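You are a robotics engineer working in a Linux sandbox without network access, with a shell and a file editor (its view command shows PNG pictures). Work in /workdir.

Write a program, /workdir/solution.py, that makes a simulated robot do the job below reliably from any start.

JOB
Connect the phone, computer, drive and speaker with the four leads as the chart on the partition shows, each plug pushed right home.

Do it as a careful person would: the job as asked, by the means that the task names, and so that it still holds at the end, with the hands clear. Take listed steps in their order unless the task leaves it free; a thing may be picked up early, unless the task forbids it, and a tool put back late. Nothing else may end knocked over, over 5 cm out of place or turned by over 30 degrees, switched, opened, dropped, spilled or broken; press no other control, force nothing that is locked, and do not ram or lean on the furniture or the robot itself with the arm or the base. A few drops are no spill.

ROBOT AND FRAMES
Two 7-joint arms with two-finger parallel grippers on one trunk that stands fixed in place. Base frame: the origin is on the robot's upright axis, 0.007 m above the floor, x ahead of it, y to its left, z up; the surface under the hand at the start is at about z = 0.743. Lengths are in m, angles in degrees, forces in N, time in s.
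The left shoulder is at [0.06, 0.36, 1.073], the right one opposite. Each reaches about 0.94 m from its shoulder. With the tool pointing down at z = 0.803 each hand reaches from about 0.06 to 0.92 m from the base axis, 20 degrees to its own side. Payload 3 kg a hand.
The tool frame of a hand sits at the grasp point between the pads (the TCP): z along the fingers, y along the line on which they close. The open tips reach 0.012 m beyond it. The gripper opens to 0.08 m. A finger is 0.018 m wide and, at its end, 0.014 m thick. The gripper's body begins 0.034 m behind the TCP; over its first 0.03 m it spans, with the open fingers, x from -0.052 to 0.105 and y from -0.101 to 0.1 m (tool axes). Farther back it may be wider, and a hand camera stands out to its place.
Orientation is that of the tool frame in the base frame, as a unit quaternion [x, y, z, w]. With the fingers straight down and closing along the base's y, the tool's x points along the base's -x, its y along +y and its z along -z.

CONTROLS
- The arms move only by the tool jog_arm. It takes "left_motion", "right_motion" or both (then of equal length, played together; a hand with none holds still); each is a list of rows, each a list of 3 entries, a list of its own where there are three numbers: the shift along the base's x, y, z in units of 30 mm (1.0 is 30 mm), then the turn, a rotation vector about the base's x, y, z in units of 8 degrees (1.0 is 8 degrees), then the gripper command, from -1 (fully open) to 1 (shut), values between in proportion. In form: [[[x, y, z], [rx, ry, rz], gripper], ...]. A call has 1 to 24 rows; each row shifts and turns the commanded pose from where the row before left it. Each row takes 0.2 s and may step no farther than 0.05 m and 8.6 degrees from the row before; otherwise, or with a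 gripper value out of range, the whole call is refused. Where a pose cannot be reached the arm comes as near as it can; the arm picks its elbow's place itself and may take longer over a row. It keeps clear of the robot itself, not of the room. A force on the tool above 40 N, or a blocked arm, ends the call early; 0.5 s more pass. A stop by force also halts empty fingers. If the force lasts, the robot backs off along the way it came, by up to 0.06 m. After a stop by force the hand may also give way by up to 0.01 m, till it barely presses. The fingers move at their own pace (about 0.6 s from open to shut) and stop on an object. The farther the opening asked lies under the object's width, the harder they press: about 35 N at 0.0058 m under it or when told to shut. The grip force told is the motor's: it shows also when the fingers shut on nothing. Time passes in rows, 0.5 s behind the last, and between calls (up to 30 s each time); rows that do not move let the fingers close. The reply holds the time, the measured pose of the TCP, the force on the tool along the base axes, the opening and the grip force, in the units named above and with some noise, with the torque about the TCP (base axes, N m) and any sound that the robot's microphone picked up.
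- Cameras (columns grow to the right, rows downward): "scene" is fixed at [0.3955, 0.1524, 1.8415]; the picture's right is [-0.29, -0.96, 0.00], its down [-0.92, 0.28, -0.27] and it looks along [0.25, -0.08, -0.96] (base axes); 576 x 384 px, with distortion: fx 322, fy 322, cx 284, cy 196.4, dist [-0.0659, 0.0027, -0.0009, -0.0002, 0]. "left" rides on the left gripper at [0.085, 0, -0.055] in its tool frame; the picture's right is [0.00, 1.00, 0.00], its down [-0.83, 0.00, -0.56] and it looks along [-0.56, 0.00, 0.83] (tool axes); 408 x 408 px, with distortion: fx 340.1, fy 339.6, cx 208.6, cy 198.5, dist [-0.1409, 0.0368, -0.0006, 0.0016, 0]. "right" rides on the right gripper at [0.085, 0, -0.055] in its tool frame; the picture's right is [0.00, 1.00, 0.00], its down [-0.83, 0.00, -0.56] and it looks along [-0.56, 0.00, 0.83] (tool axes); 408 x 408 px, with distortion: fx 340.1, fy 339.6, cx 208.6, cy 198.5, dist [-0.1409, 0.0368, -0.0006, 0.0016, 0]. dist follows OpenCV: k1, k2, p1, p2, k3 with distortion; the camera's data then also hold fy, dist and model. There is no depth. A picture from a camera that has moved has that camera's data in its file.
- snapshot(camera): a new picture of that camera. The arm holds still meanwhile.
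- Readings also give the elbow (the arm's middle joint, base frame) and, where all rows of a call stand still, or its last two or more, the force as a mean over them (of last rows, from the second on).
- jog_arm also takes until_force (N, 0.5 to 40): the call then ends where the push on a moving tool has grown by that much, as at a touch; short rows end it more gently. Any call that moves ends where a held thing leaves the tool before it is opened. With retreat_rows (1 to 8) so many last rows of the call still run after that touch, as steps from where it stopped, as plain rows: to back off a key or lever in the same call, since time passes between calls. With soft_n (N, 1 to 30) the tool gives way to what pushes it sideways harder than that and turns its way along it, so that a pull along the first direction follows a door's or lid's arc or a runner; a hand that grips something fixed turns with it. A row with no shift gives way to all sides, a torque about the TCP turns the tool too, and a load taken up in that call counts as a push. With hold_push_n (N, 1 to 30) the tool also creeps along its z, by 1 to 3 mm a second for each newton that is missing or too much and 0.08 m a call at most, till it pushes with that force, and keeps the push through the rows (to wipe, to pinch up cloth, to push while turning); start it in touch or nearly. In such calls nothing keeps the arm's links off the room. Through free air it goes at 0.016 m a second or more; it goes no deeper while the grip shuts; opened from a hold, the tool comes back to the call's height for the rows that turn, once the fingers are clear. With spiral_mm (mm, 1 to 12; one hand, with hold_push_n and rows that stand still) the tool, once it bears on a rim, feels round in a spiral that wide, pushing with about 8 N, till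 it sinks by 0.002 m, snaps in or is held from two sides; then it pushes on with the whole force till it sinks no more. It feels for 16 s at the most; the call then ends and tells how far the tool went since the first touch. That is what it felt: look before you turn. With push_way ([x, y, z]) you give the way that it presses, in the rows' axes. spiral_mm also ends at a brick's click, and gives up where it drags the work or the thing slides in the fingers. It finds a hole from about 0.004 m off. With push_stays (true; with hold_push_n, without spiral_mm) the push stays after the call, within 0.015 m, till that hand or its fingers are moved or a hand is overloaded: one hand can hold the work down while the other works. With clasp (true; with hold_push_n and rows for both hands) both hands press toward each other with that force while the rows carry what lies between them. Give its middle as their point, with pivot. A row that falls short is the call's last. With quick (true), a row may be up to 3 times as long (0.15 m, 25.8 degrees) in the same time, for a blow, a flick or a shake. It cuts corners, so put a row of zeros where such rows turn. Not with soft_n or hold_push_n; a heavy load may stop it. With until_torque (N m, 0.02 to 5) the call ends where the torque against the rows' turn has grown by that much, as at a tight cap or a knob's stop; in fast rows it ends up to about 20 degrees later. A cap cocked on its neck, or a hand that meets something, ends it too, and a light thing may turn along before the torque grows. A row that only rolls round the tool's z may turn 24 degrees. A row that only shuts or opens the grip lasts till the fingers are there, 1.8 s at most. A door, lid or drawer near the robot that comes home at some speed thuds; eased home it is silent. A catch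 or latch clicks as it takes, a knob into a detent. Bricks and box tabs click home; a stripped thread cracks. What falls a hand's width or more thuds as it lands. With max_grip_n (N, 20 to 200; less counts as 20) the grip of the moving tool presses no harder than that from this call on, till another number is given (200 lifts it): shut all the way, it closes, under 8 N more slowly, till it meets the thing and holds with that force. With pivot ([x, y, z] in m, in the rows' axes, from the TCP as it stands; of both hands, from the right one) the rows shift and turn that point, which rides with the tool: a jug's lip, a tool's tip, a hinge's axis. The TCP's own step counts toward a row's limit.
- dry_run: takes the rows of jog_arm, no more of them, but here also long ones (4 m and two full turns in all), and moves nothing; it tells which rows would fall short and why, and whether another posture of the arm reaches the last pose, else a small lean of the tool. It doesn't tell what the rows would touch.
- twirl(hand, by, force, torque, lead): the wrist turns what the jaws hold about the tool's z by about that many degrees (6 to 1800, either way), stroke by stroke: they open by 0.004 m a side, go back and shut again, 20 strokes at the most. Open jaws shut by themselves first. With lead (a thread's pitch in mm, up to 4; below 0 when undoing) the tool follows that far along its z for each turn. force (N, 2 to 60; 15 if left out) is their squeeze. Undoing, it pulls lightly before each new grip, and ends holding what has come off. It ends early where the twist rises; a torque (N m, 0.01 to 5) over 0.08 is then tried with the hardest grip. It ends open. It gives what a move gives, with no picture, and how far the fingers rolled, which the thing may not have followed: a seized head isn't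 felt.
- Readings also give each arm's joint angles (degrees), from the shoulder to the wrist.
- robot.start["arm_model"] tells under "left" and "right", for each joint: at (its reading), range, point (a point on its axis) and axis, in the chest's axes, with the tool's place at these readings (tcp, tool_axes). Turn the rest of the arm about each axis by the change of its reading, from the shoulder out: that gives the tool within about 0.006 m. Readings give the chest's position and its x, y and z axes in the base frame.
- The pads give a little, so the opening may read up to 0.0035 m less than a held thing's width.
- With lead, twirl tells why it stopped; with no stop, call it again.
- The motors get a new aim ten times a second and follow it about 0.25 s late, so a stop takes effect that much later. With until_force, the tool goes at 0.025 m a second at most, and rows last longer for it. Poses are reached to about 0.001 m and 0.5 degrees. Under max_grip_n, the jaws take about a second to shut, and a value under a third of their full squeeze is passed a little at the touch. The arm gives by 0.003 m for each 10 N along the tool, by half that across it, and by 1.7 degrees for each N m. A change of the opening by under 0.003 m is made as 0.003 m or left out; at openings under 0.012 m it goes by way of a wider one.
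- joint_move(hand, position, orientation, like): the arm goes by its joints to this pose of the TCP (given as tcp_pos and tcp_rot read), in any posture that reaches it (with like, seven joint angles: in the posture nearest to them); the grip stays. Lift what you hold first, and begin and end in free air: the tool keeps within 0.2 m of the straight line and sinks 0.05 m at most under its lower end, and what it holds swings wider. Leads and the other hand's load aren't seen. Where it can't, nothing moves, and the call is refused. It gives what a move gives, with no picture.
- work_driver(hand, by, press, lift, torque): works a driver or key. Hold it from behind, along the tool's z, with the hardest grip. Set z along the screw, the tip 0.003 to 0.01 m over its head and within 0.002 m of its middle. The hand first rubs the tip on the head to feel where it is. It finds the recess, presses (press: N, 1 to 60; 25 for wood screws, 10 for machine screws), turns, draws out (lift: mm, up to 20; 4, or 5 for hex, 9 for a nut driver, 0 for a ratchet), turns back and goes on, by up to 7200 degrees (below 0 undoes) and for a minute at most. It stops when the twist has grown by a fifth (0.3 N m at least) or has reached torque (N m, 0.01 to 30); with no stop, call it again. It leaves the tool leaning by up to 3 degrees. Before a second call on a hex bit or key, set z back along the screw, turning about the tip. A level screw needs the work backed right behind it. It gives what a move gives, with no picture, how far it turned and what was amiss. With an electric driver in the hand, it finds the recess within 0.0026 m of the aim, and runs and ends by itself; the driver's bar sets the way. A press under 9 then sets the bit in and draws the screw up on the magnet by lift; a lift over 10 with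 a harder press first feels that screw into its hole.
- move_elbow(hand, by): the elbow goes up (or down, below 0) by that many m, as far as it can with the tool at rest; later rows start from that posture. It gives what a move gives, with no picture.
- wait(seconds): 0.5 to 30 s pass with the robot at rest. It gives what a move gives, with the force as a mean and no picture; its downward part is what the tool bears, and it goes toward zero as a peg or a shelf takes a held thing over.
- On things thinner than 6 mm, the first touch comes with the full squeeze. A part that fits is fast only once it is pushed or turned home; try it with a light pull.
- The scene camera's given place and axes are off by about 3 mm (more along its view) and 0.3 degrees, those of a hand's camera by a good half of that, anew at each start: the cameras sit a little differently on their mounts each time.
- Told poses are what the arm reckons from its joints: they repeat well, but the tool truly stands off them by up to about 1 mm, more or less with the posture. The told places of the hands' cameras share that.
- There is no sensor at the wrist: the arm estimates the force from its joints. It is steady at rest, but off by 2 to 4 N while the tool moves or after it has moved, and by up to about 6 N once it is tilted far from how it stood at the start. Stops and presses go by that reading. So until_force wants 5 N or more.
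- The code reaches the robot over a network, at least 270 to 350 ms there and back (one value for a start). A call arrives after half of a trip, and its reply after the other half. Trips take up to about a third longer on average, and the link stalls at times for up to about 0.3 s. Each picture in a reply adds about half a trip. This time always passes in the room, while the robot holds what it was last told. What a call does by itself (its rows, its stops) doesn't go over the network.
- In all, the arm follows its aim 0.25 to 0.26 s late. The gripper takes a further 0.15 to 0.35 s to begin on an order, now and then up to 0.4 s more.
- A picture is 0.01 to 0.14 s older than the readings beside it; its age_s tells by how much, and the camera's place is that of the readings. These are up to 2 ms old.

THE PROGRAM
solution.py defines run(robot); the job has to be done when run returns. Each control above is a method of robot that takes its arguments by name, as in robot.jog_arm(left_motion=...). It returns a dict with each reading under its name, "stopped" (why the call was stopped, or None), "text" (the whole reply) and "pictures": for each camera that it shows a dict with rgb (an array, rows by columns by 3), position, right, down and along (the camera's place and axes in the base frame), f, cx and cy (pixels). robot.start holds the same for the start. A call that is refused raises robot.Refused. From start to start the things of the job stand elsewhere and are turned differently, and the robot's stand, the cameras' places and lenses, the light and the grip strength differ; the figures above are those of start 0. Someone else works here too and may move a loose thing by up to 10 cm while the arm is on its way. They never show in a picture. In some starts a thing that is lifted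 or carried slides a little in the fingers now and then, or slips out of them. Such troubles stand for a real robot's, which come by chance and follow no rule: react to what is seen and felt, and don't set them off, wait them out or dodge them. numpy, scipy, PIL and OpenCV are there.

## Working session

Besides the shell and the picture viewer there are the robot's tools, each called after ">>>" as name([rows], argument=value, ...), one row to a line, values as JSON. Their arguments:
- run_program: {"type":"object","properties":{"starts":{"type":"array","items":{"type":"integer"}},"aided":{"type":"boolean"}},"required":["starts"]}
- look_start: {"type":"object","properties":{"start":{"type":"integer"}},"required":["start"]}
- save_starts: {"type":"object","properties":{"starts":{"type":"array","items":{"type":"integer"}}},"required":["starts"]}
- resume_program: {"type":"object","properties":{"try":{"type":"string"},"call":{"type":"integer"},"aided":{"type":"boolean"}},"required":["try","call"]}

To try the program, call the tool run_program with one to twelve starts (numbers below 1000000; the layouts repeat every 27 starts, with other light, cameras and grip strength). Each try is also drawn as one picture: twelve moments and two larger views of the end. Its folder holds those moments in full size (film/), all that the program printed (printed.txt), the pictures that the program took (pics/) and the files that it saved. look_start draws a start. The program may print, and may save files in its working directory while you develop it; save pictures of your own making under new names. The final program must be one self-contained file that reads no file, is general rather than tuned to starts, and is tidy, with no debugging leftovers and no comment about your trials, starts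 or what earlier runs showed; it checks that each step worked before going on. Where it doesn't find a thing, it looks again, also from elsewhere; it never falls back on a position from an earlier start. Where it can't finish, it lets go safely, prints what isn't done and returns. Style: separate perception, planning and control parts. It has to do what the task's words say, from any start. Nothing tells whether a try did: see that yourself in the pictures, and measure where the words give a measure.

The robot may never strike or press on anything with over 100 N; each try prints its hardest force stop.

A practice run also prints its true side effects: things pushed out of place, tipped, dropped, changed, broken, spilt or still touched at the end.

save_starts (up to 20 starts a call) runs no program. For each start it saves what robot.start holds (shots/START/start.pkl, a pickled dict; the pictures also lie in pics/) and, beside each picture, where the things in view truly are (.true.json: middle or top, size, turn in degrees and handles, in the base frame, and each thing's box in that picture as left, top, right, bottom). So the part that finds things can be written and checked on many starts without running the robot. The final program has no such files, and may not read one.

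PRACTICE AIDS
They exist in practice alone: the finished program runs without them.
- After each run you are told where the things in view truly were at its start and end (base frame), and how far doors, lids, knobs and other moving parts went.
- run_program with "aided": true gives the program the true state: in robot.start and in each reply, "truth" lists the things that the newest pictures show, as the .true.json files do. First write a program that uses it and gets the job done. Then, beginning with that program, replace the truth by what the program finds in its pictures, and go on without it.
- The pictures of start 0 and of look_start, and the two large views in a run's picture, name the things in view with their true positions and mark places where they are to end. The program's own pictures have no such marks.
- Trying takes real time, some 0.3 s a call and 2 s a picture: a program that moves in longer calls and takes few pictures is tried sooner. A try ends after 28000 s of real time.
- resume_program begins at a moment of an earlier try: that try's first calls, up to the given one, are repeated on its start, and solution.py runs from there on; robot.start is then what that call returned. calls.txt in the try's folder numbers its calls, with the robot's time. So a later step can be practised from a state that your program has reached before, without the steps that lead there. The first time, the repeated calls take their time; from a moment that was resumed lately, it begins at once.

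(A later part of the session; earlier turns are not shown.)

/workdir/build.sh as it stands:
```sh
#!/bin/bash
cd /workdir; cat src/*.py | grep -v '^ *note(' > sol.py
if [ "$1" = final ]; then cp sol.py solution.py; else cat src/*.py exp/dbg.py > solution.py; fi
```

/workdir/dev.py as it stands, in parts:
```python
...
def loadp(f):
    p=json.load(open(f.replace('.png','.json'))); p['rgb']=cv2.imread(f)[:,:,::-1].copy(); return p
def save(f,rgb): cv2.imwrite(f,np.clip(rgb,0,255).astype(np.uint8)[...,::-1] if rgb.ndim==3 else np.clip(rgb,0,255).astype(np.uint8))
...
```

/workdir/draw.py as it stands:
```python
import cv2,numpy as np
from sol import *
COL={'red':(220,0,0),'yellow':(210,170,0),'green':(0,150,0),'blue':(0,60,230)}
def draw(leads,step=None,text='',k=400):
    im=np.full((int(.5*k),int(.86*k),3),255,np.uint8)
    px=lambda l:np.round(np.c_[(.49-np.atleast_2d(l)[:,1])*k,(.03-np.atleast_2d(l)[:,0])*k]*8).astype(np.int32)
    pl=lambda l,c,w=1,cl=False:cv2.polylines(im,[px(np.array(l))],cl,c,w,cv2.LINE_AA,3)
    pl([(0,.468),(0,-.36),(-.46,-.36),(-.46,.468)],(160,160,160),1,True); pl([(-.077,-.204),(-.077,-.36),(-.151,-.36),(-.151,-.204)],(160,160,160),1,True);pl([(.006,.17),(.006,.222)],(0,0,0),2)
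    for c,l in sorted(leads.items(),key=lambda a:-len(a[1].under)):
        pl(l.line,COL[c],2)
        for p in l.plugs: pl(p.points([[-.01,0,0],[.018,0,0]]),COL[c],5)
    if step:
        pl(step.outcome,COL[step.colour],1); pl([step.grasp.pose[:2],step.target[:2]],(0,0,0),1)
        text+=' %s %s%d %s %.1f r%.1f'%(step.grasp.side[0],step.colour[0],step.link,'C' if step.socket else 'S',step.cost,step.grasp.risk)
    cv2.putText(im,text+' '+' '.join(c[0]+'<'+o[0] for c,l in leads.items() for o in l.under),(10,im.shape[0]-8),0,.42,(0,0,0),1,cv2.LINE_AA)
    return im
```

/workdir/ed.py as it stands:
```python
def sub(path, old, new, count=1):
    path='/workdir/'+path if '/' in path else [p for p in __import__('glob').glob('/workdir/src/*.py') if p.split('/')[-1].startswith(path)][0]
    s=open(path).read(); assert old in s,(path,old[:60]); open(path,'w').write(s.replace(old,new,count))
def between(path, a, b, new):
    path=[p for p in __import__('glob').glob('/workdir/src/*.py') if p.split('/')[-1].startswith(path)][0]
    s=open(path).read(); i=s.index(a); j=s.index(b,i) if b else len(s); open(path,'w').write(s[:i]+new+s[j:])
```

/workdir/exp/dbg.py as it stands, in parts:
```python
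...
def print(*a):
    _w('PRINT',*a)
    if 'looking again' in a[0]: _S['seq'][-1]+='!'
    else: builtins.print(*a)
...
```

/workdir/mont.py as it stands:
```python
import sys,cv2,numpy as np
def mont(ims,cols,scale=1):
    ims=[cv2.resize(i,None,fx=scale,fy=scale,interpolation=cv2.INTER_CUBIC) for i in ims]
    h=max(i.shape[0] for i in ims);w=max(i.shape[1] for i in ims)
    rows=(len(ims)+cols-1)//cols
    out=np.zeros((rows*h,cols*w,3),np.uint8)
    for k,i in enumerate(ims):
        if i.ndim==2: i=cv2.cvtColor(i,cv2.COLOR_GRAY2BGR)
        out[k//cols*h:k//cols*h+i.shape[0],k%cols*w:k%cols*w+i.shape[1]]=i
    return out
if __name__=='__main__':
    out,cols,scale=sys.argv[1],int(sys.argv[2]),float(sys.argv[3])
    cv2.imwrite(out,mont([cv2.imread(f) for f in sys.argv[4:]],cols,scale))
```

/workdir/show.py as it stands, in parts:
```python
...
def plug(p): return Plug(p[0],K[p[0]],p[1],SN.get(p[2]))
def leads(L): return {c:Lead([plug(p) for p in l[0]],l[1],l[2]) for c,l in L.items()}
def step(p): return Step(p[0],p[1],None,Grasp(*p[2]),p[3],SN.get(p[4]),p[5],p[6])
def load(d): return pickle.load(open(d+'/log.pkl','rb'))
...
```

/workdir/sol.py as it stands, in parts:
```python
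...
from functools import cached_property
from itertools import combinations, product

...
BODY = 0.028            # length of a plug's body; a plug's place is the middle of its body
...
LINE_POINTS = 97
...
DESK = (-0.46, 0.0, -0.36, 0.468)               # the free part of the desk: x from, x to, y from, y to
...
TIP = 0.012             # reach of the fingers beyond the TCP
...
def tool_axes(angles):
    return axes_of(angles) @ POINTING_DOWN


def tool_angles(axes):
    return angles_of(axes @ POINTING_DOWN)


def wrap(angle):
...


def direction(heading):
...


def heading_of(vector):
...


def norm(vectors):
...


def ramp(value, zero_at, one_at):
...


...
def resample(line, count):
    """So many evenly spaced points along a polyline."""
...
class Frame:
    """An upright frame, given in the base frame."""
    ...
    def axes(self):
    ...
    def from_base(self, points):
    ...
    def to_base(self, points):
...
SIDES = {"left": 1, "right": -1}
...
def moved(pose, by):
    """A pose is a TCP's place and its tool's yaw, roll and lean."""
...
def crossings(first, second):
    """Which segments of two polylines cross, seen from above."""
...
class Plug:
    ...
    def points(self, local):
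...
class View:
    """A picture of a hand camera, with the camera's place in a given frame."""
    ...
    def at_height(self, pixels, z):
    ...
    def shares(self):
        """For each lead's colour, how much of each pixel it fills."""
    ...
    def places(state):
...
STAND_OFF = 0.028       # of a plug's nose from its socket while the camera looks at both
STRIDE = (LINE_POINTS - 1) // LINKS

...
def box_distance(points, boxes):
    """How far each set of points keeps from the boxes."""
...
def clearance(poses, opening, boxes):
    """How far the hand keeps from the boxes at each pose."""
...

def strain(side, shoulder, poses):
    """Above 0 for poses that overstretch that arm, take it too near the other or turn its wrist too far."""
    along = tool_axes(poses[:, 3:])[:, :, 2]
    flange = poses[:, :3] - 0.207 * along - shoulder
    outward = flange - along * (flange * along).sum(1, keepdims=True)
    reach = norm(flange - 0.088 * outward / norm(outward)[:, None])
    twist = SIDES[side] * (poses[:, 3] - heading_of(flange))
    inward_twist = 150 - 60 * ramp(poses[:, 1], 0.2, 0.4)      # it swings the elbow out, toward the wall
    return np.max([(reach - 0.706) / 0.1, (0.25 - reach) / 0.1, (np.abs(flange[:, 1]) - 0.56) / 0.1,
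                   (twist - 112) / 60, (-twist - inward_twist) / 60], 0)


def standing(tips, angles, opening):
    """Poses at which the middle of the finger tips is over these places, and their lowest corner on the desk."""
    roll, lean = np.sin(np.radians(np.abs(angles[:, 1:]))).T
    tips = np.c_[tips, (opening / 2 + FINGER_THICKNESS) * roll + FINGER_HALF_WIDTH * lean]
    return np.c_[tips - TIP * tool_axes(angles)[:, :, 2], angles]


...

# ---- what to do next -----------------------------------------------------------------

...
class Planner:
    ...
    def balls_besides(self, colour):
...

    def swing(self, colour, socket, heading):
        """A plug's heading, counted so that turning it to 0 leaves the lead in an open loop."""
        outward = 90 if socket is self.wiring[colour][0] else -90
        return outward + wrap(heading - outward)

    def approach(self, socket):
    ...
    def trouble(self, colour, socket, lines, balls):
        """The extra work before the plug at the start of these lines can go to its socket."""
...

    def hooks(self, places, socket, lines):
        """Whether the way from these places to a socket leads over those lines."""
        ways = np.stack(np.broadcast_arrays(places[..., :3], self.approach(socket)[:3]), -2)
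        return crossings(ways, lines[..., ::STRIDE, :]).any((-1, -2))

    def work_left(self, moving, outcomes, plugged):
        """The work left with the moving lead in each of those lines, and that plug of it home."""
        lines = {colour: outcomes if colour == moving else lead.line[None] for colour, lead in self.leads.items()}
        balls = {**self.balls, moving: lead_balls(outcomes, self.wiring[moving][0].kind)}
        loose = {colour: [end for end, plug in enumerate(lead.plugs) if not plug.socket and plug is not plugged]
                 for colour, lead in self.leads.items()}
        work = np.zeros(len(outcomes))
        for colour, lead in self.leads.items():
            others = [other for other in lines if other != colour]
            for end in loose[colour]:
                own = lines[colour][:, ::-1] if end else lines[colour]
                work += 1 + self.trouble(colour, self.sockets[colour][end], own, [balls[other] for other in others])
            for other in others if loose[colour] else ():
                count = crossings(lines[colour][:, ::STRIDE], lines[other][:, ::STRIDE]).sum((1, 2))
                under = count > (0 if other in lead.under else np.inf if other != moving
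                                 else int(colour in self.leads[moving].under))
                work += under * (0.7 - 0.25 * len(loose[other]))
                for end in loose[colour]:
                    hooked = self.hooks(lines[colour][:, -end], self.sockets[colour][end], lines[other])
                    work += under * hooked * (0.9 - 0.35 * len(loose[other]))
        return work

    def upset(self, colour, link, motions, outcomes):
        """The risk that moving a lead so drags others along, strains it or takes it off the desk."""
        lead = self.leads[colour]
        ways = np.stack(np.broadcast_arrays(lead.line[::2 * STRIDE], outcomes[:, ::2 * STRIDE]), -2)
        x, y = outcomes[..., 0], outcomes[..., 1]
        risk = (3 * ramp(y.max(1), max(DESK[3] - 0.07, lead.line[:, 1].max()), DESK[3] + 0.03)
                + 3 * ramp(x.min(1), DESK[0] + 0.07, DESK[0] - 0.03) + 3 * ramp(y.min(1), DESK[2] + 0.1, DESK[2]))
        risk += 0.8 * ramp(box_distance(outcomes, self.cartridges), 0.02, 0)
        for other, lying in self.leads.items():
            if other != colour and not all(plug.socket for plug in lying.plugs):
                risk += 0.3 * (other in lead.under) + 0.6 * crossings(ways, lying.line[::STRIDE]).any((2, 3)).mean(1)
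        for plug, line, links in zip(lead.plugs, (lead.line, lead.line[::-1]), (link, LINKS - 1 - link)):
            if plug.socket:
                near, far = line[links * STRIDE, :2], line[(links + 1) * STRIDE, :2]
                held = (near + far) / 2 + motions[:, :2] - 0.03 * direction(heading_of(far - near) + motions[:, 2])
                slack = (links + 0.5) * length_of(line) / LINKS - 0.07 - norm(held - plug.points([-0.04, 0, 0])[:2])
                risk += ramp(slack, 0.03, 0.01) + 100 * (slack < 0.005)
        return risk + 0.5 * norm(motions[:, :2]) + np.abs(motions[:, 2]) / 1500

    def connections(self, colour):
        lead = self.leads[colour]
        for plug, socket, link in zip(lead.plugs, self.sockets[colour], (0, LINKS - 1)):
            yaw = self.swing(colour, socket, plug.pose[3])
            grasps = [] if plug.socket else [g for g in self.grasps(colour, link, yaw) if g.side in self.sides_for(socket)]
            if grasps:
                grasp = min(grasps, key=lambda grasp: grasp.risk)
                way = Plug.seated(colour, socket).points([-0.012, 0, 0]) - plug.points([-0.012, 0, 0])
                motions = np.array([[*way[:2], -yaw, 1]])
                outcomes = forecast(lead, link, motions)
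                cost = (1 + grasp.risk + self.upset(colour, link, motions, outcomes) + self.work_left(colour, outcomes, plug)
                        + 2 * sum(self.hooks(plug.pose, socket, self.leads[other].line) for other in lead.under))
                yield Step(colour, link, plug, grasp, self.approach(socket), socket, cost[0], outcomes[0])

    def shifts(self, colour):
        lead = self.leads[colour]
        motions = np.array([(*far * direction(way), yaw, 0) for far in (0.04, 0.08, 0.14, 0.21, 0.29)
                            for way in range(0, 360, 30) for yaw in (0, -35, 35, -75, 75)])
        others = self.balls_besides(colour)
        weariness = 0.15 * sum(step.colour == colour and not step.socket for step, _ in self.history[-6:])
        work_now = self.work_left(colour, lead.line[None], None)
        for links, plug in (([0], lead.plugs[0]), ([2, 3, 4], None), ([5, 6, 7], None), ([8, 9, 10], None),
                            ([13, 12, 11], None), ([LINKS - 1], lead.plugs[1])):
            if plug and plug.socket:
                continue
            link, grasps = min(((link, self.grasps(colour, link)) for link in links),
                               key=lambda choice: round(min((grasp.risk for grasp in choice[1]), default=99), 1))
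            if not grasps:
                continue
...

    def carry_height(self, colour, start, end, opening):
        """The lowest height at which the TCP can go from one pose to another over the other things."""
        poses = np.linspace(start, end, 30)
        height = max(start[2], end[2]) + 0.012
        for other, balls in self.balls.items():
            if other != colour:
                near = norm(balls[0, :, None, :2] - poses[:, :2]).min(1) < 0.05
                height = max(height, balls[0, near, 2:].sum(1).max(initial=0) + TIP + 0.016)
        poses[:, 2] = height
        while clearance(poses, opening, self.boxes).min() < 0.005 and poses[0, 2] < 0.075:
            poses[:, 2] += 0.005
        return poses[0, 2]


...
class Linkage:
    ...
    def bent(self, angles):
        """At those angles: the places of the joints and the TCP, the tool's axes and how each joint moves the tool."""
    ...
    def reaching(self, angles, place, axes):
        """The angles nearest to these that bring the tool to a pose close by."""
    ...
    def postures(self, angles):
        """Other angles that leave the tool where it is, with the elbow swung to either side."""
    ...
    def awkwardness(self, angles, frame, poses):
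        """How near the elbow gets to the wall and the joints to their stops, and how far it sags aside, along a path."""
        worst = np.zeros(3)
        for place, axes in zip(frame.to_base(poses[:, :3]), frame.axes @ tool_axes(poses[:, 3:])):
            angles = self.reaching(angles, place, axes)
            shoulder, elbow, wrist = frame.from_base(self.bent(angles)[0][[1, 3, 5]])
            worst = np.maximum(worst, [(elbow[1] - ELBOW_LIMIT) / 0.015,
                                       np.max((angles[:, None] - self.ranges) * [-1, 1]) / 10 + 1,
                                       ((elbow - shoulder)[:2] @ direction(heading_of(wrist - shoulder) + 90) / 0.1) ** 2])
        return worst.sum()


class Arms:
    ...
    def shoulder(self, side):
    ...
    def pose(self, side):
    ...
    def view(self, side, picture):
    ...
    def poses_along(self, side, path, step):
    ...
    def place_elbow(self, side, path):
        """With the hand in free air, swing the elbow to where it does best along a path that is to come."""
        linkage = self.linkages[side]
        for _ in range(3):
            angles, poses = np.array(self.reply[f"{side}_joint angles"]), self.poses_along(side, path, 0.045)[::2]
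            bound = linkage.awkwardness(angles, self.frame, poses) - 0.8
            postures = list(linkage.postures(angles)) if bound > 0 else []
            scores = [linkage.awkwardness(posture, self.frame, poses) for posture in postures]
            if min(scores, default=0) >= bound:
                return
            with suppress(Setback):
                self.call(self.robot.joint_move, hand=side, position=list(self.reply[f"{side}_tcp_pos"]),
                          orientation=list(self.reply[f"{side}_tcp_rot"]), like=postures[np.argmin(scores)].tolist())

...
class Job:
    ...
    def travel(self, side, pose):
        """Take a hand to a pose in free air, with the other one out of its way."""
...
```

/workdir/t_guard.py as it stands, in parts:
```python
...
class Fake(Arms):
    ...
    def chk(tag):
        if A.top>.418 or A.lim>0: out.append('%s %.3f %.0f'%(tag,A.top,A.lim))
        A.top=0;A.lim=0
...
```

```bash
cd /workdir && python3 - <<'E'
from ed import *
sub('e','''((elbow - shoulder)[:2] @ direction(heading_of(wrist - shoulder) + 90) / 0.1) ** 2])
        return worst.sum()''','''abs((elbow - shoulder)[:2] @ direction(heading_of(wrist - shoulder) + 90)) / 0.1])
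        return worst @ worst''')
E
./build.sh; sed -i "s/out.append('%s %.3f %.0f'%(tag,A.top,A.lim))/out.append('%s %.3f %.0f'%(tag,A.top,A.lim)+str([A.reply[k+'_joint angles'].round() for k in SIDES])+str(pose))/" t_guard.py; python3 t_guard.py | grep -v '\[\]$'
```

```text
112 0.328 15 {'left': 1, 'right': 1} 1.1s ['3tr 0.332 36[array([  1., -24.,   6., 117.,   3.,  87.,   0.]), array([ 31.,  67.,  10.,  40., -10.,  82.,  -4.])][-0.058  0.15   0.016 48.444 -7.    12.   ]']
114 0.355 19 {'left': 13, 'right': 3} 2.8s ['1mv 0.276 47[array([ 25., 106.,   2., -32.,  -6.,  97.,  19.]), array([ -7., -44., -20., 139., -14.,  84., -16.])][ -0.033  -0.062   0.017 -34.916   7.     10.   ]', '2sv 0.296 56[array([ 15.,  90.,   5., -50.,  -5., 154.,   7.]), array([ -9.,   8.,  35., 103.,   3.,  84.,  30.])][-0.21  -0.052  0.012 56.876  0.     0.   ]', '2tr 0.178 67[array([ 33.,  73.,  22., -61., -65., 157., -27.]), array([ -4.,  25.,  35., 121., -23.,  48.,  -6.])][-0.21  -0.052  0.012 56.876  0.     0.   ]', '3sv 0.178 67[array([ 34.,  84.,  37., -49., -57., 146., -11.]), array([  1.,   7.,  24., 103.,   5.,  84.,  28.])][-0.2    0.128  0.015 65.205  4.    10.   ]', '3tr 0.285 74[array([ 43., 125.,  27., -68., -16., 120.,  80.]), array([-20., -42., -11., 139.,  -8.,  82., -22.])][-0.2    0.128  0.015 65.205  4.    10.   ]', '3mv 0.264 74[array([ 23., 109.,  14., -40., -16.,  99.,   9.]), array([-20., -42., -11., 139.,  -8.,  82., -22.])][-0.2    0.128  0.015 65.205  4.    10.   ]', '4sv 0.257 56[array([ 20.,  90.,  13., -50., -19., 153.,   1.]), array([ -1.,   7.,  26., 103.,   4.,  84.,  29.])][-0.199  0.065  0.012 45.982  0.     0.   ]', '4tr 0.257 66[array([ 49., 119.,  30., -60., -21., 118.,  65.]), array([-22., -42., -10., 139.,  -7.,  82., -23.])][-0.199  0.065  0.012 45.982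  0.     0.   ]', '4mv 0.377 97[array([ 19., 139., -17., -91.,  15., 130.,   7.]), array([-22., -42., -10., 139.,  -7.,  82., -23.])][-0.199  0.065  0.012 45.982  0.     0.   ]', '5sv 0.348 97[array([  9.,  90.,  -5., -50.,  13., 154.,  14.]), array([ -4.,   7.,  28., 103.,   4.,  84.,  29.])][ -0.103  -0.076   0.014 -95.462   4.      0.   ]', '5tr 0.343 56[array([ 39.,  93., -27.,  -8.,  20.,  98., -58.]), array([-24., -41.,  -8., 139.,  -6.,  82., -25.])][ -0.103  -0.076   0.014 -95.462   4.      0.   ]', '5mv 0.246 22[array([ 39.,  94., -21., -11.,  21.,  96.,  18.]), array([-24., -41.,  -8., 139.,  -6.,  82., -25.])][ -0.103  -0.076   0.014 -95.462   4.      0.   ]', '6sv 0.375 56[array([  5.,  90., -11., -50.,  24., 153.,  19.]), array([ -6.,   7.,  31., 103.,   4.,  84.,  29.])][ -0.248   0.23    0.012 107.246   0.      0.   ]', '7sv 0.375 56[array([  5.,  90., -11., -50.,  24., 153.,  19.]), array([ -6.,   7.,  31., 103.,   4.,  84.,  29.])][-0.249 -0.046  0.012 58.322  0.     0.   ]', '7tr 0.407 69[array([ -2.,  76.,  -6., -63.,  26., 166.,  17.]), array([ -1.,  20.,  33., 127., -20.,  45.,  -7.])][-0.249 -0.046  0.012 58.322  0.     0.   ]', '8sv 0.280 69[array([ 33.,  84.,  37., -49., -56., 147., -11.]), array([ 11.,   7.,  13., 103.,   6.,  84.,  28.])][-0.145  0.377  0.013 66.272  0.    10.   ]', '8tr 0.317 70[array([ 11., 124.,  17., -64.,  -9., 123.,  59.]), array([-10., -43., -18., 139., -13.,  83., -17.])][-0.145  0.377  0.013 66.272  0.    10.   ]', '8mv 0.342 73[array([  7., 113.,   5., -45.,  -4., 102.,  -1.]), array([-10., -43., -18., 139., -13.,  83., -17.])][-0.145  0.377  0.013 66.272  0.    10.   ]', '9sv 0.342 58[array([ 15.,  90.,   5., -50.,  -5., 154.,   7.]), array([ 10.,   7.,  14., 103.,   6.,  84.,  28.])][ -0.179  -0.158   0.013 -26.536   0.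     10.   ]', '9tr 0.200 67[array([ 29.,  74.,  18., -61., -57., 159., -25.]), array([  7.,  17.,   9., 128.,   5.,  41.,  43.])][ -0.179  -0.158   0.013 -26.536   0.     10.   ]', '10sv 0.200 67[array([ 31.,  85.,  33., -49., -51., 148., -10.]), array([  2.,   7.,  23., 103.,   5.,  84.,  28.])][  -0.234    0.081    0.013 -107.521    0.      10.   ]', '10tr 0.190 75[array([ 52., 127.,  20., -69., -27., 120., -86.]), array([-18., -42., -12., 139.,  -8.,  82., -22.])][  -0.234    0.081    0.013 -107.521    0.      10.   ]', '10mv 0.327 76[array([ 15., 112.,   6., -43.,  -7., 101.,   5.]), array([-18., -42., -12., 139.,  -8.,  82., -22.])][  -0.234    0.081    0.013 -107.521    0.      10.   ]', '11sv 0.307 57[array([ 16.,  90.,   6., -50.,  -8., 154.,   6.]), array([  0.,   7.,  25., 103.,   4.,  84.,  29.])][ -0.303   0.046   0.013 105.357   0.     10.   ]', '11tr 0.203 68[array([ 29.,  74.,  18., -62., -56., 160., -25.]), array([ 11.,  23.,  34., 124., -28.,  45., -36.])][ -0.303   0.046   0.013 105.357   0.     10.   ]', '12sv 0.203 68[array([ 31.,  86.,  32., -49., -50., 148.,  -9.]), array([ 21.,   6.,   2., 103.,   7.,  84.,  27.])][ -0.363  -0.122   0.013 -44.069   0.     10.   ]', '12tr 0.202 68[array([ 29.,  74.,  18., -62., -56., 159., -25.]), array([ 25.,  -3.,   8., 158.,  18.,  28.,  65.])][ -0.363  -0.122   0.013 -44.069   0.     10.   ]', '12mv 0.000 2[array([ 29.,  74.,  18., -62., -56., 159., -25.]), array([  3.,  37.,  20.,  95., -23.,  43.,  39.])][ -0.363  -0.122   0.013 -44.069   0.     10.   ]', '13sv 0.202 68[array([ 31.,  86.,  32., -49., -50., 148.,  -9.]), array([ -6.,   7.,  31., 103.,   4.,  84.,  29.])][ -0.274   0.173   0.013 116.126   0.     10.   ]', '13tr 0.202 67[array([ 29.,  74.,  18., -61., -56., 159., -25.]), array([ 49.,  35.,   1.,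  98., -10.,  51., -55.])][ -0.274   0.173   0.013 116.126   0.     10.   ]', '14sv 0.202 67[array([ 31.,  85.,  32., -49., -50., 148.,  -9.]), array([ 56.,   8., -34., 102.,  11.,  85.,  24.])][-0.169  0.091  0.012 49.688  0.     0.   ]', '14tr 0.306 64[array([ 37., 120.,  17., -57.,  -8., 118.,  70.]), array([-18., -42., -12., 139.,  -8.,  82., -22.])][-0.169  0.091  0.012 49.688  0.     0.   ]', '14mv 0.244 63[array([ 43., 115.,  12., -49., -12., 113.,  78.]), array([-18., -42., -12., 139.,  -8.,  82., -22.])][-0.169  0.091  0.012 49.688  0.     0.   ]', '15sv 0.299 64[array([ 15.,  90.,   4., -50.,  -4., 154.,   8.]), array([  0.,   7.,  24., 103.,   4.,  84.,  29.])][-0.185  0.083  0.012 38.954  0.     0.   ]', '15tr 0.299 65[array([ 39., 121.,  16., -58.,  -8., 120.,  61.]), array([-20., -42., -11., 139.,  -7.,  82., -23.])][-0.185  0.083  0.012 38.954  0.     0.   ]', '15mv 0.244 67[array([ 47., 122.,  12., -61., -11., 118.,  69.]), array([-20., -42., -11., 139.,  -7.,  82., -23.])][-0.185  0.083  0.012 38.954  0.     0.   ]', '16sv 0.294 71[array([ 15.,  90.,   5., -50.,  -5., 154.,   7.]), array([ -2.,   7.,  26., 103.,   4.,  84.,  29.])][-0.243  0.107  0.013 68.493  0.    10.   ]', '16tr 0.207 68[array([ 28.,  74.,  17., -62., -55., 160., -24.]), array([ 15.,  37.,  33., 102., -26.,  57.,  -4.])][-0.243  0.107  0.013 68.493  0.    10.   ]', '17sv 0.207 68[array([ 31.,  86.,  31., -49., -49., 149.,  -9.]), array([  7.,   7.,  18., 103.,   5.,  84.,  28.])][-0.165  0.081  0.012 44.999  0.     0.   ]', '17tr 0.316 62[array([ 35., 119.,  13., -54.,  -4., 118.,  68.]), array([-14., -43., -15., 139., -11.,  83., -19.])][-0.165  0.081  0.012 44.999  0.     0.   ]', '17mv 0.252 63[array([ 43., 120.,   8., -57.,  -8., 117.,  76.]), array([-14., -43., -15., 139., -11.,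  83., -19.])][-0.165  0.081  0.012 44.999  0.     0.   ]', '18sv 0.311 68[array([ 13.,  91.,   2., -50.,   1., 154.,   9.]), array([  5.,   7.,  19., 103.,   5.,  84.,  28.])][-0.171  0.094  0.013 34.303  0.    10.   ]', '18tr 0.311 63[array([ 34., 120.,  12., -56.,  -4., 120.,  57.]), array([-15., -42., -14., 139., -10.,  82., -20.])][-0.171  0.094  0.013 34.303  0.    10.   ]', '18mv 0.273 66[array([ 28., 102.,   2., -26.,  -6.,  94.,  22.]), array([-15., -42., -14., 139., -10.,  82., -20.])][-0.171  0.094  0.013 34.303  0.    10.   ]']
116 0.383 17 {'left': 4, 'right': 3} 1.0s ['5mv 0.000 0[array([  9., -24.,  -2., 117.,  -1.,  87.,   4.]), array([-23.,  22.,  37., 122., -29.,  33.,  38.])][ -0.167  -0.157   0.013 -57.315   0.     10.   ]']
120 0.400 15 {'left': 8, 'right': 6} 1.4s ['13mv 0.431 0[array([-13.,  22.,  21., 120., -16.,  31.,  16.]), array([-26., -41.,  -6., 139.,  -4.,  82., -26.])][-0.27   0.388  0.013 88.51   0.    10.   ]']
```

```bash
cd /workdir && python3 - <<'E'
from ed import *
between('d2','def strain(','def standing(','''def stretch(shoulder, poses):
    """How far from the shoulder the wrist is at each pose."""
    along = tool_axes(poses[:, 3:])[:, :, 2]
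    flange = poses[:, :3] - 0.207 * along - shoulder
    outward = flange - along * (flange * along).sum(1, keepdims=True)
    return norm(flange - 0.088 * outward / norm(outward)[:, None])


def strain(side, shoulder, poses):
    """Above 0 for poses that overstretch that arm, take it too near the other or turn its wrist too far."""
    flange = poses[:, :3] - 0.207 * tool_axes(poses[:, 3:])[:, :, 2] - shoulder
    reach, twist = stretch(shoulder, poses), SIDES[side] * (poses[:, 3] - heading_of(flange))
    inward_twist = 150 - 60 * ramp(poses[:, 1], 0.2, 0.4)      # it swings the elbow out, toward the wall
    return np.max([(reach - REACH) / 0.1, (0.25 - reach) / 0.1, (np.abs(poses[:, 1] - shoulder[1]) - 0.56) / 0.1,
                   (twist - 112) / 60, (-twist - inward_twist) / 60], 0)


''')
sub('d2','STRIDE =','REACH = 0.706           # from a shoulder to its wrist\nSTRIDE =')
sub('e','''        linkage = self.linkages[side]
        for _ in range(3):
            angles, poses = np.array(self.reply[f"{side}_joint angles"]), self.poses_along(side, path, 0.045)[::2]
''','''        linkage, poses = self.linkages[side], self.poses_along(side, path, 0.045)
        poses = poses[stretch(self.shoulder(side), poses) < REACH]
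        for _ in range(3):
            angles = np.array(self.reply[f"{side}_joint angles"])
''')
E
./build.sh; python3 t_guard.py | cut -c1-400
cat > /tmp/x.py <<'E'
exec(open('t_guard.py').read().split('for d in sorted')[0])
L=[r for r in pickle.load(open('runs/013_start120/log.pkl','rb')) if r['tag']=='plan' and 'plan' in r]
J=Job.__new__(Job); A=J.arms=Fake(Frame(*L[0]['frame'])); c,link,(side,pose,op,risk),tg,so,*_=L[13]['plan']
J.travel(side,np.r_[pose[:2],.13,pose[3],0,-8]); P=A.poses_along(side,[pose,tg,moved(tg,(.04*bool(so),0,.13))],.045); K=A.linkages[side]; print(pose,tg)
for q in K.postures(A.reply['left_joint angles']):
    s=K.awkwardness(q,A.frame,P); q0=q; E=[]
    for p in P: q=K.reaching(q,A.frame.to_base(p[:3]),A.frame.axes@tool_axes(p[3:])); E.append(A.frame.from_base(K.bent(q)[0][3])[1])
    print(q0.round(),round(s,1),np.array(E)[::3])
E
PYTHONPATH=. python3 /tmp/x.py
```

```text
108 0.387 14 {'left': 3, 'right': 0} 1.1s []
109 0.346 16 {'left': 3, 'right': 6} 2.0s []
111 0.351 15 {'left': 2, 'right': 5} 2.1s []
112 0.328 15 {'left': 2, 'right': 2} 1.3s []
113 0.395 13 {'left': 2, 'right': 1} 1.3s []
114 0.355 19 {'left': 3, 'right': 6} 2.1s []
115 0.380 20 {'left': 6, 'right': 8} 2.5s []
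116 0.383 17 {'left': 4, 'right': 7} 2.1s []
117 0.367 20 {'left': 1, 'right': 3} 2.1s []
120 0.400 15 {'left': 6, 'right': 8} 2.8s ['13mv 0.425 0[array([ -7.,  21.,  15., 120., -12.,  30.,  13.]), array([-27., -41.,  -5., 139.,  -3.,  81., -27.])][-0.27   0.388  0.013 88.51   0.    10.   ]']
145 0.381 25 {'left': 7, 'right': 4} 2.7s []
146 0.403 13 {'left': 4, 'right': 1} 1.4s []
148 0.383 26 {'left': 12, 'right': 4} 3.6s []
149 0.368 29 {'left': 3, 'right': 5} 3.3s []
150 0.330 14 {'left': 2, 'right': 1} 1.4s []
151 0.396 11 {'left': 3, 'right': 2} 1.1s []
152 0.404 11 {'left': 5, 'right': 3} 1.6s []
153 0.370 14 {'left': 2, 'right': 8} 2.0s []
154 0.380 40 {'left': 9, 'right': 9} 4.8s []
155 0.383 17 {'left': 2, 'right': 2} 1.6s []Traceback (most recent call last):
  File "/tmp/x.py", line 1, in <module>
    exec(open('t_guard.py').read().split('for d in sorted')[0])
    ~~~~^^^^^^^^^^^^^^^^^^^^^^^^^^^^^^^^^^^^^^^^^^^^^^^^^^^^^^^
  File "<string>", line 4, in <module>
  File "/workdir/sol.py", line 13, in <module>
    import cv2
ModuleNotFoundError: No module named 'cv2'
```

```bash
cd /workdir && cp /tmp/x.py tmp_x.py && python3 tmp_x.py
```

```text
[-0.27   0.388  0.013 88.51   0.    10.   ] [-0.058  0.354  0.035  0.     0.    10.   ]
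[-17.  -7.  23. 162.  25.  27.  69.] 52.9 [0.385 0.413 0.419 0.431 0.45  0.476 0.486]
[-25.  -8.  31. 162.  27.  27.  68.] 66.7 [0.377 0.43  0.436 0.447 0.465 0.489 0.498]
[-32.  -8.  40. 161.  30.  28.  66.] 84.4 [0.369 0.449 0.455 0.467 0.483 0.505 0.512]
[-40. -10.  48. 161.  33.  29.  64.] 106.5 [0.36  0.47  0.477 0.488 0.504 0.523 0.528]
[-48. -11.  56. 161.  36.  30.  61.] 110.5 [0.348 0.473 0.48  0.492 0.507 0.527 0.531]
[-54. -13.  64. 160.  40.  32.  58.] 122.1 [0.332 0.481 0.49  0.501 0.516 0.534 0.538]
[ -1.  -7.   6. 162.  20.  26.  72.] 32.2 [0.397 0.38  0.389 0.404 0.426 0.454 0.467]
[  7.  -7.  -3. 162.  18.  26.  74.] 23.3 [0.403 0.364 0.374 0.391 0.414 0.444 0.458]
[ 15.  -7. -11. 162.  16.  25.  76.] 15.4 [0.409 0.348 0.359 0.377 0.402 0.432 0.447]
[ 23.  -7. -19. 162.  13.  25.  77.] 9.2 [0.416 0.333 0.343 0.362 0.388 0.419 0.435]
[ 31.  -8. -28. 162.  10.  25.  79.] 5.3 [0.423 0.319 0.328 0.347 0.373 0.404 0.42 ]
[ 39.  -9. -36. 163.   7.  25.  82.] 8.1 [0.432 0.304 0.314 0.332 0.357 0.387 0.402]
```

```bash
cd /workdir && rm tmp_x.py && cat > t_bend.py <<'E'
import pickle,glob
from sol import *
def en(l):
    a=np.unwrap(np.radians(heading_of(np.diff(resample(l[:,:2],17),axis=0)))); return (np.diff(a)**2).sum()
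R=[]
for d in sorted(glob.glob('runs/01[39]_start*')):
    A=pickle.load(open(d+'/log.pkl','rb')); L=[r for r in A if r['tag']=='plan' and 'plan' in r]; bad={r['step'] for r in A if r['tag']=='setback'}
    for r,n in zip(L,L[1:]):
        c,link,g,tg,so,cost,out=r['plan']
        if r['step'] in bad or c not in n['leads']: continue
        ns=sum(p[2] is not None for p in r['leads'][c][0]); l0=r['leads'][c][1]; real=n['leads'][c][1]
        dev=min(norm((out-x)[:,:2]).max() for x in (real,real[::-1]))
        i=link*6+3; m=(out[i]-l0[i])[:2]
        back=max(m@((l0[j]-l0[i])[:2])/norm((l0[j]-l0[i])[:2]) for j in (i-20,i+20) if 0<=j<97)
        R.append((int(d[-3:]),r['step'],bool(so),ns,link in(0,15),en(l0),en(out),en(real),dev,back))
R=np.array(R); np.set_printoptions(suppress=True,precision=2,linewidth=200)
for name,m in (('shift',R[:,2]==0),('first',(R[:,2]==1)&(R[:,3]==0))):
    X=R[m]; print(name,len(X),'E0',np.percentile(X[:,5],(10,50,90)),'Ep',np.percentile(X[:,6],(10,50,90)),'Er',np.percentile(X[:,7],(10,50,90)))
    for lo,hi in ((0,.5),(.5,1),(1,1.5),(1.5,2),(2,9)):
        Y=X[(X[:,6]>=lo)&(X[:,6]<hi)]
        if len(Y): print('  Ep',lo,len(Y),'dev',np.percentile(Y[:,8],(50,90))*1000)
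    for lo,hi in ((-1,0),(0,.04),(.04,.08),(.08,.14),(.14,1)):
        Y=X[(X[:,9]>=lo)&(X[:,9]<hi)]
        if len(Y): print('  back',lo,len(Y),'dev',np.percentile(Y[:,8],(50,90))*1000,'Er',np.percentile(Y[:,7],(50,90)))
print(R[(R[:,8]>.11)&((R[:,3]==0)|(R[:,2]==0))])
E
python3 t_bend.py
```

```text
shift 173 E0 [0.3  0.72 2.01] Ep [0.17 0.55 1.39] Er [0.38 0.92 2.39]
  Ep 0 76 dev [31.69 71.1 ]
  Ep 0.5 64 dev [42.4  84.43]
  Ep 1 20 dev [43.69 99.68]
  Ep 1.5 10 dev [ 53.86 106.52]
  Ep 2 3 dev [113.82 120.8 ]
  back -1 62 dev [33.78 74.34] Er [0.84 2.2 ]
  back 0 51 dev [42.09 91.15] Er [1.01 2.71]
  back 0.04 32 dev [38.63 85.09] Er [0.98 1.8 ]
  back 0.08 18 dev [40.71 86.41] Er [0.94 2.49]
  back 0.14 10 dev [ 55.53 101.09] Er [1.13 2.34]
first 79 E0 [0.36 0.59 1.43] Ep [0.25 0.63 1.14] Er [0.45 0.76 1.56]
  Ep 0 31 dev [19.27 36.6 ]
  Ep 0.5 35 dev [27.65 47.15]
  Ep 1 12 dev [22.79 75.05]
  Ep 1.5 1 dev [27.97 27.97]
  back -1 58 dev [20.72 44.17] Er [0.69 1.5 ]
  back 0 5 dev [18.47 32.95] Er [0.78 1.19]
  back 0.04 6 dev [30.7  38.64] Er [0.79 1.96]
  back 0.08 4 dev [28.29 38.24] Er [0.75 1.07]
  back 0.14 6 dev [ 46.68 139.83] Er [0.84 1.5 ]
[[115.    15.     0.     0.     1.     0.5    0.55   0.68   0.13  -0.09]
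 [115.    17.     0.     1.     0.     0.89   1.45   0.57   0.14   0.12]
 [117.    11.     0.     1.     1.     0.65   2.68   1.83   0.11   0.19]
 [117.    13.     0.     1.     1.     1.82   3.08   1.75   0.12   0.04]
 [117.    16.     0.     1.     1.     0.91   1.42   0.52   0.14   0.02]
 [120.     3.     0.     0.     0.     0.23   0.72  11.48   0.15   0.04]
 [145.    17.     0.     0.     0.     0.96   0.5    0.85   0.18  -0.11]
 [148.     5.     1.     0.     1.     0.67   1.25   1.68   0.2    0.2 ]
 [154.     4.     0.     0.     0.     2.72   0.71   3.66   0.12   0.03]
 [155.    11.     0.     1.     0.     1.83   1.69   0.53   0.17   0.06]]
```

```bash
cd /workdir && python3 - <<'E'
from ed import *
sub('d2','''    def swing(self''','''    def linked(self, colour, other):
        """Whether two leads are wound round each other, so that neither is on top."""
        return other in self.leads[colour].under and colour in self.leads[other].under

    def swing(self''')
sub('d2','''    def hooks(self, places, socket, lines):
        """Whether the way from these places to a socket leads over those lines."""
        ways = np.stack(np.broadcast_arrays(places[..., :3], self.approach(socket)[:3]), -2)
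        return crossings(ways, lines[..., ::STRIDE, :]).any((-1, -2))

''','')
sub('d2','''# ---- what to do next''','''def passes_over(starts, ends, lines):
    """Whether the straight ways between these places lead over those lines."""
    ways = np.stack(np.broadcast_arrays(starts[..., :2], ends[..., :2]), -2)
    return crossings(ways, lines[..., ::STRIDE, :2]).any((-1, -2))


# ---- what to do next''')
sub('d2','''                own = lines[colour][:, ::-1] if end else lines[colour]
                work += 1 + self.trouble(colour, self.sockets[colour][end], own, [balls[other] for other in others])
            for other in others if loose[colour] else ():
''','''                own, own_balls = (points[:, ::-1] if end else points for points in (lines[colour], balls[colour]))
                around = [own_balls[:, 5 * STRIDE:], *(balls[other] for other in others)]
                work += 1 + self.trouble(colour, self.sockets[colour][end], own, around)
            for other in (other for other in others if loose[colour] and not self.linked(colour, other)):
''')
sub('d2','hooked = self.hooks(lines[colour][:, -end], self.sockets[colour][end], lines[other])','hooked = passes_over(lines[colour][:, -end], self.approach(self.sockets[colour][end]), lines[other])')
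between('d2','    def upset(','        for plug, line, links in zip','''    def upset(self, colour, link, motions, outcomes):
        """The risk that moving a lead so tangles or strains it, drags others along or takes it out of view."""
        lead, index = self.leads[colour], link * STRIDE + STRIDE // 2
        x, y = outcomes[..., 0], outcomes[..., 1]
        risk = (3 * ramp(y.max(1), max(DESK[3] - 0.07, lead.line[:, 1].max()), DESK[3] + 0.03)
                + 3 * ramp(x.min(1), min(DESK[0] + 0.11, lead.line[:, 0].min()), DESK[0] - 0.01)
                + 3 * ramp(y.min(1), DESK[2] + 0.1, DESK[2]) + 0.8 * ramp(box_distance(outcomes, self.cartridges), 0.02, 0))
        for other, lying in self.leads.items():
            if other in lead.under and not self.linked(colour, other):
                risk += 2 * passes_over(lead.line[index], outcomes[:, index], lying.line)
            if other != colour and not all(plug.socket for plug in lying.plugs):
                swept = passes_over(lead.line[::2 * STRIDE], outcomes[:, ::2 * STRIDE], lying.line)
                risk += 0.3 * (other in lead.under) + 0.6 * swept.mean(1)
        if motions[0, 3] + sum(bool(plug.socket) for plug in lead.plugs) < 2:
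            bends = np.radians(wrap(np.diff(heading_of(np.diff(outcomes[:, ::STRIDE], axis=1)))))
            onward = direction(heading_of(lead.line[LINE_POINTS // 2] - lead.line[index]))
            risk += 0.4 * ramp((bends ** 2).sum(1), 1, 2.5) + 0.5 * ramp(motions[:, :2] @ onward, 0.1, 0.2)
''')
sub('d2','''                cost = (1 + grasp.risk + self.upset(colour, link, motions, outcomes) + self.work_left(colour, outcomes, plug)
                        + 2 * sum(self.hooks(plug.pose, socket, self.leads[other].line) for other in lead.under))
''','''                cost = 1 + grasp.risk + self.upset(colour, link, motions, outcomes) + self.work_left(colour, outcomes, plug)
''')
sub('d2','''        weariness = 0.15 * sum(step.colour == colour and not step.socket for step, _ in self.history[-6:])
''','''        lately = [step for step, _ in reversed(self.history)]
        weariness = (0.15 * sum(step.colour == colour and not step.socket for step in lately[:6])
                     + 0.2 * len(list(takewhile(lambda step: not step.socket, lately))[1:]))
''')
sub('a','combinations, product','combinations, product, takewhile')
sub('d2','''        for other, balls in self.balls.items():
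            if other != colour:
                near = norm(balls[0, :, None, :2] - poses[:, :2]).min(1) < 0.05
                height = max(height, balls[0, near, 2:].sum(1).max(initial=0) + TIP + 0.016)
''','''        for other, balls in self.balls.items():
            near = norm(balls[0, :, None, :2] - poses[:, :2]).min(1) < 0.05
            if other != colour and near.any():
                floating = LOOP_HEIGHT * any(plug.socket for plug in self.leads[other].plugs)
                height = max(height, max(balls[0, near, 2:].sum(1).max(), floating) + TIP + 0.016)
''')
sub('d2','REACH =','LOOP_HEIGHT = 0.04      # a lead that is plugged in may stand off the desk so high\nREACH =')
sub('d2','''    def carry_height(''','''    def way_out(self, plug, hand, opening):
        """Where a hand draws a plug back to before it lifts it, lest the nose take another lead along."""
        back = moved(hand, np.r_[-0.02 * direction(plug.pose[3]), 0.001])
        nose = plug.points([(BODY + plug.kind.nose) / 2, 0, 0])
        covered = norm(self.balls_besides(plug.colour)[0, :, :2] - nose[:2]).min(initial=1) < 0.018
        return back if covered and clearance(back[None], opening, self.boxes)[0] > 0.003 else None

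    def carry_height(''')
E
./build.sh; (python3 offline.py "[0,1,4,9,10,13,14,17,19,21]" > tmp/off.txt 2>&1 &); ls runs/020_start155/pics runs/021_start155/pics | head -40; sed -n 1,30p dev.py
```

```text
runs/020_start155/pics:
299_right.json
299_right.png
301_right.json
301_right.png
303_right.json
303_right.png
305_right.json
305_right.png

runs/021_start155/pics:
346_left.json
346_left.png
348_left.json
348_left.png
350_left.json
350_left.png
352_left.json
352_left.png
import json,glob,cv2,numpy as np
from mont import mont
def loadp(f):
    p=json.load(open(f.replace('.png','.json'))); p['rgb']=cv2.imread(f)[:,:,::-1].copy(); return p
def save(f,rgb): cv2.imwrite(f,np.clip(rgb,0,255).astype(np.uint8)[...,::-1] if rgb.ndim==3 else np.clip(rgb,0,255).astype(np.uint8))
def tri(obs):
    A=np.zeros((3,3));b=np.zeros(3)
    for c,uv in obs:
        d=c.ray(uv);M=np.eye(3)-np.outer(d,d);A+=M;b+=M@c.pos
    p=np.linalg.solve(A,b); return p,[np.round(c.project(p)-uv,1) for c,uv in obs]
def rect(c,o,u,v,ur,vr,res):
    a,b=np.meshgrid(np.arange(*ur,res),np.arange(*vr,res))
    uv=c.project(np.array(o)+a[...,None]*np.array(u)+b[...,None]*np.array(v)).astype(np.float32)
    return cv2.remap(c.rgb,uv[...,0],uv[...,1],cv2.INTER_CUBIC)
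def grid(im,ur,vr,res,step=0.01):
    im=np.ascontiguousarray(np.clip(im,0,255).astype(np.uint8))
    for a in np.arange(np.ceil(ur[0]/step)*step,ur[1],step):
        for b in np.arange(np.ceil(vr[0]/step)*step,vr[1],step):
            z=abs(a)<1e-6 or abs(b)<1e-6
            cv2.circle(im,(int(round((a-ur[0])/res)),int(round((b-vr[0])/res))),1,(255,0,255) if z else (0,255,255),-1)
    return im
```

```bash
cd /workdir && cat > t_snag.py <<'E'
from sol import *
from dev import *
import pickle
L=pickle.load(open('runs/019_start155/log.pkl','rb')); V=[r for r in L if r['tag']=='survey'][0]['views']; M={'left':V[0][2],'right':V[1][2]}
ims=[]
for f in sorted(glob.glob('runs/02[01]_start155/pics/*.png')):
    s='left' if 'left' in f else 'right'; v=View(loadp(f),Frame(),M[s],0.016 if s=='right' else .016); im=v.rgb.copy()
    e=v.fingers^ndimage.binary_erosion(v.fingers); im[e]=(255,0,255); ims.append(cv2.resize(im[60:,30:378],(300,300))); print(f,v.tcp)
save('tmp/m.png',mont(ims,4))
E
python3 t_snag.py; grep -n "^#\|PRINT" runs/019_start155/log.txt | cut -c1-170 | tail -9
```

```text
runs/020_start155/pics/299_right.png [0.59269808 0.00277708 0.75830147]
runs/020_start155/pics/301_right.png [0.59293899 0.00305942 0.77753149]
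runs/020_start155/pics/303_right.png [0.59332775 0.00273288 0.80752063]
runs/020_start155/pics/305_right.png [5.97119884e-01 3.57000073e-04 8.45488024e-01]
runs/021_start155/pics/346_left.png [0.63462191 0.13609871 0.75737969]
runs/021_start155/pics/348_left.png [0.63450768 0.13633171 0.77694662]
runs/021_start155/pics/350_left.png [0.63451427 0.13614382 0.80715235]
runs/021_start155/pics/352_left.png [0.63482332 0.13563617 0.84716871]
67:#10 t=524 [47, 48] right green15 -> [-148.  -17.   14.  129.    0.  -15.] grasp [ -79. -139.   16.  129.   -4.  -15.] risk 0.19 cost 5.46
70:#11 t=571 [51, 52] left red11 -> [-112.   71.   12.   14.    0.    0.] grasp [-182.  -50.   12.  -21.    0.    0.] risk 0.00 cost 6.72
74:#12 t=626 [54, 55, 56, 57, 58, 59] left red11 -> [-100.  113.   12.  -17.    0.    0.] grasp [-169.   73.   12.   18.    0.    0.] risk 0.09 cost 7.24
80:#13 t=681 [61, 62, 63, 64, 65, 66] right green15 -> speaker IN grasp [-149.  -21.   13.  -49.    0.   10.] risk 0.00 cost 5.56
92:#14 t=743 [70, 71, 72, 73, 74, 75] right green15 -> computer OUT grasp [-188.  133.   13.   98.    0.   10.] risk 0.47 cost 3.64
103:#15 t=808 [79, 80, 81, 82, 83, 84] left yellow15 -> network B grasp [-213.  337.   13.   72.    0.   10.] risk 0.00 cost 2.14
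119:#16 t=879 [88, 89, 90, 91, 92, 93] left yellow15 -> phone LAN grasp [-229.   84.   13. -104.    0.   10.] risk 0.00 cost 1.21
139:PRINT Stopped: no way was found to get at the rest
140:PRINT Not done: the red lead isn't home in drive USB
```

View /workdir/tmp/m.png

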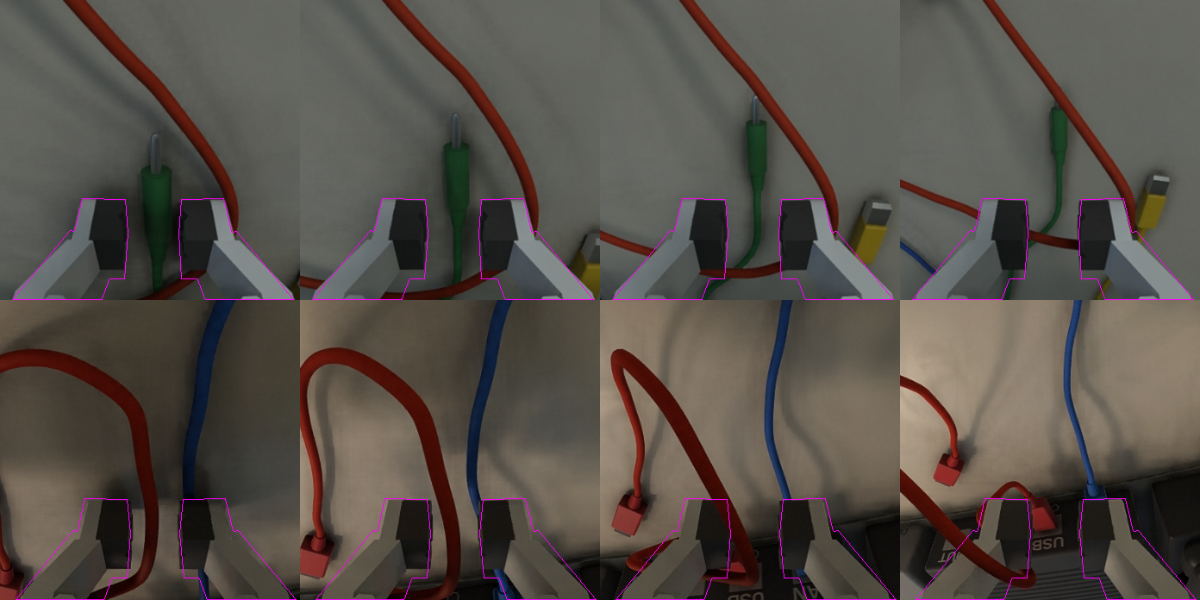

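```bash
cd /workdir && cat >> src/c_leads.py <<'E'


def find_snag(view):
    """If a lead hangs on the raised fingers, where it looks far thicker than on the desk: the heading toward its slack."""
    touching = ndimage.binary_dilation(view.fingers, iterations=8)
    for share in view.shares.values():
        thick = ndimage.binary_opening(share > 0.5, cv2.getStructuringElement(cv2.MORPH_ELLIPSE, (10, 10)))
        labels, _ = ndimage.label(thick)
        if any(norm(np.ptp(np.argwhere(labels == label), axis=0)) > 85 for label in np.unique(labels[thick & touching])):
            pixels = np.argwhere(share > 0.5)
            points = view.at_height(pixels[:, ::-1], thick[tuple(pixels.T)] * 0.7 * view.tcp[2])
            return heading_of(direction(heading_of(points - view.tcp)).mean(0))
    return None
E
./build.sh; cat > t_snag.py <<'E'
from sol import *
from dev import *
import pickle
def ext(view):
    touching = ndimage.binary_dilation(view.fingers, iterations=8); b=0
    for share in view.shares.values():
        thick = ndimage.binary_opening(share > 0.5, cv2.getStructuringElement(cv2.MORPH_ELLIPSE, (10, 10))); labels, _ = ndimage.label(thick)
        b=max([b]+[norm(np.ptp(np.argwhere(labels == label), axis=0)) for label in np.unique(labels[thick & touching])])
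    return b
L=pickle.load(open('runs/019_start155/log.pkl','rb')); r=[r for r in L if r['tag']=='survey'][0]; V=r['views']; M={'left':V[0][2],'right':V[1][2]}
for f in sorted(glob.glob('runs/02[01]_start155/pics/*.png')):
    s='left' if 'left' in f else 'right'; v=View(loadp(f),Frame(*r['frame']),M[s],.016); print(v.tcp.round(3),tool_angles(v.tool_axes).round(),round(ext(v)),find_snag(v))
R=[]
for d in sorted(glob.glob('runs/01[39]_start*')):
    P=sorted(glob.glob(d+'/pics/*.png'),key=lambda f:int(f.split('/')[-1].split('_')[0])); P=[p for p in P if not p.split('/')[-1].startswith('000')]
    for r in pickle.load(open(d+'/log.pkl','rb')):
        if r['tag']=='located':
            p,n,m,o,_=r['views'][0]; v=View(loadp(P[n-1]),Frame(*r['frame']),m,o); R.append((round(ext(v)),P[n-1],round(v.tcp[2],2)))
print(len(R),sorted(R)[::-1][:8])
E
python3 t_snag.py; cat tmp/off.txt
```

```text
[-0.148 -0.017  0.017] [129.   0. -15.] 400 -58.263442176627294
[-0.148 -0.017  0.036] [129.   0. -15.] 384 -56.11107309541692
[-0.148 -0.017  0.066] [129.   0. -15.] 387 -51.621791789662545
[-0.144 -0.02   0.104] [129.  -0. -15.] 307 -47.86674422112933
[-0.099  0.114  0.016] [-16.  -0.   0.] 361 -144.86886401379803
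[-0.099  0.114  0.035] [-16.  -0.   0.] 349 -137.72725491043565
[-0.099  0.114  0.066] [-16.  -0.   0.] 323 -105.11376274396605
[-0.099  0.113  0.106] [-16.  -0.   0.] 247 -74.36006766428476
255 [(154, 'runs/019_start153/pics/020_left.png', np.float64(0.13)), (145, 'runs/019_start148/pics/197_left.png', np.float64(0.13)), (142, 'runs/019_start152/pics/144_right.png', np.float64(0.13)), (123, 'runs/013_start117/pics/145_right.png', np.float64(0.13)), (122, 'runs/013_start120/pics/156_right.png', np.float64(0.13)), (121, 'runs/019_start153/pics/148_right.png', np.float64(0.13)), (120, 'runs/019_start152/pics/203_right.png', np.float64(0.13)), (119, 'runs/019_start150/pics/107_left.png', np.float64(0.13))]
```

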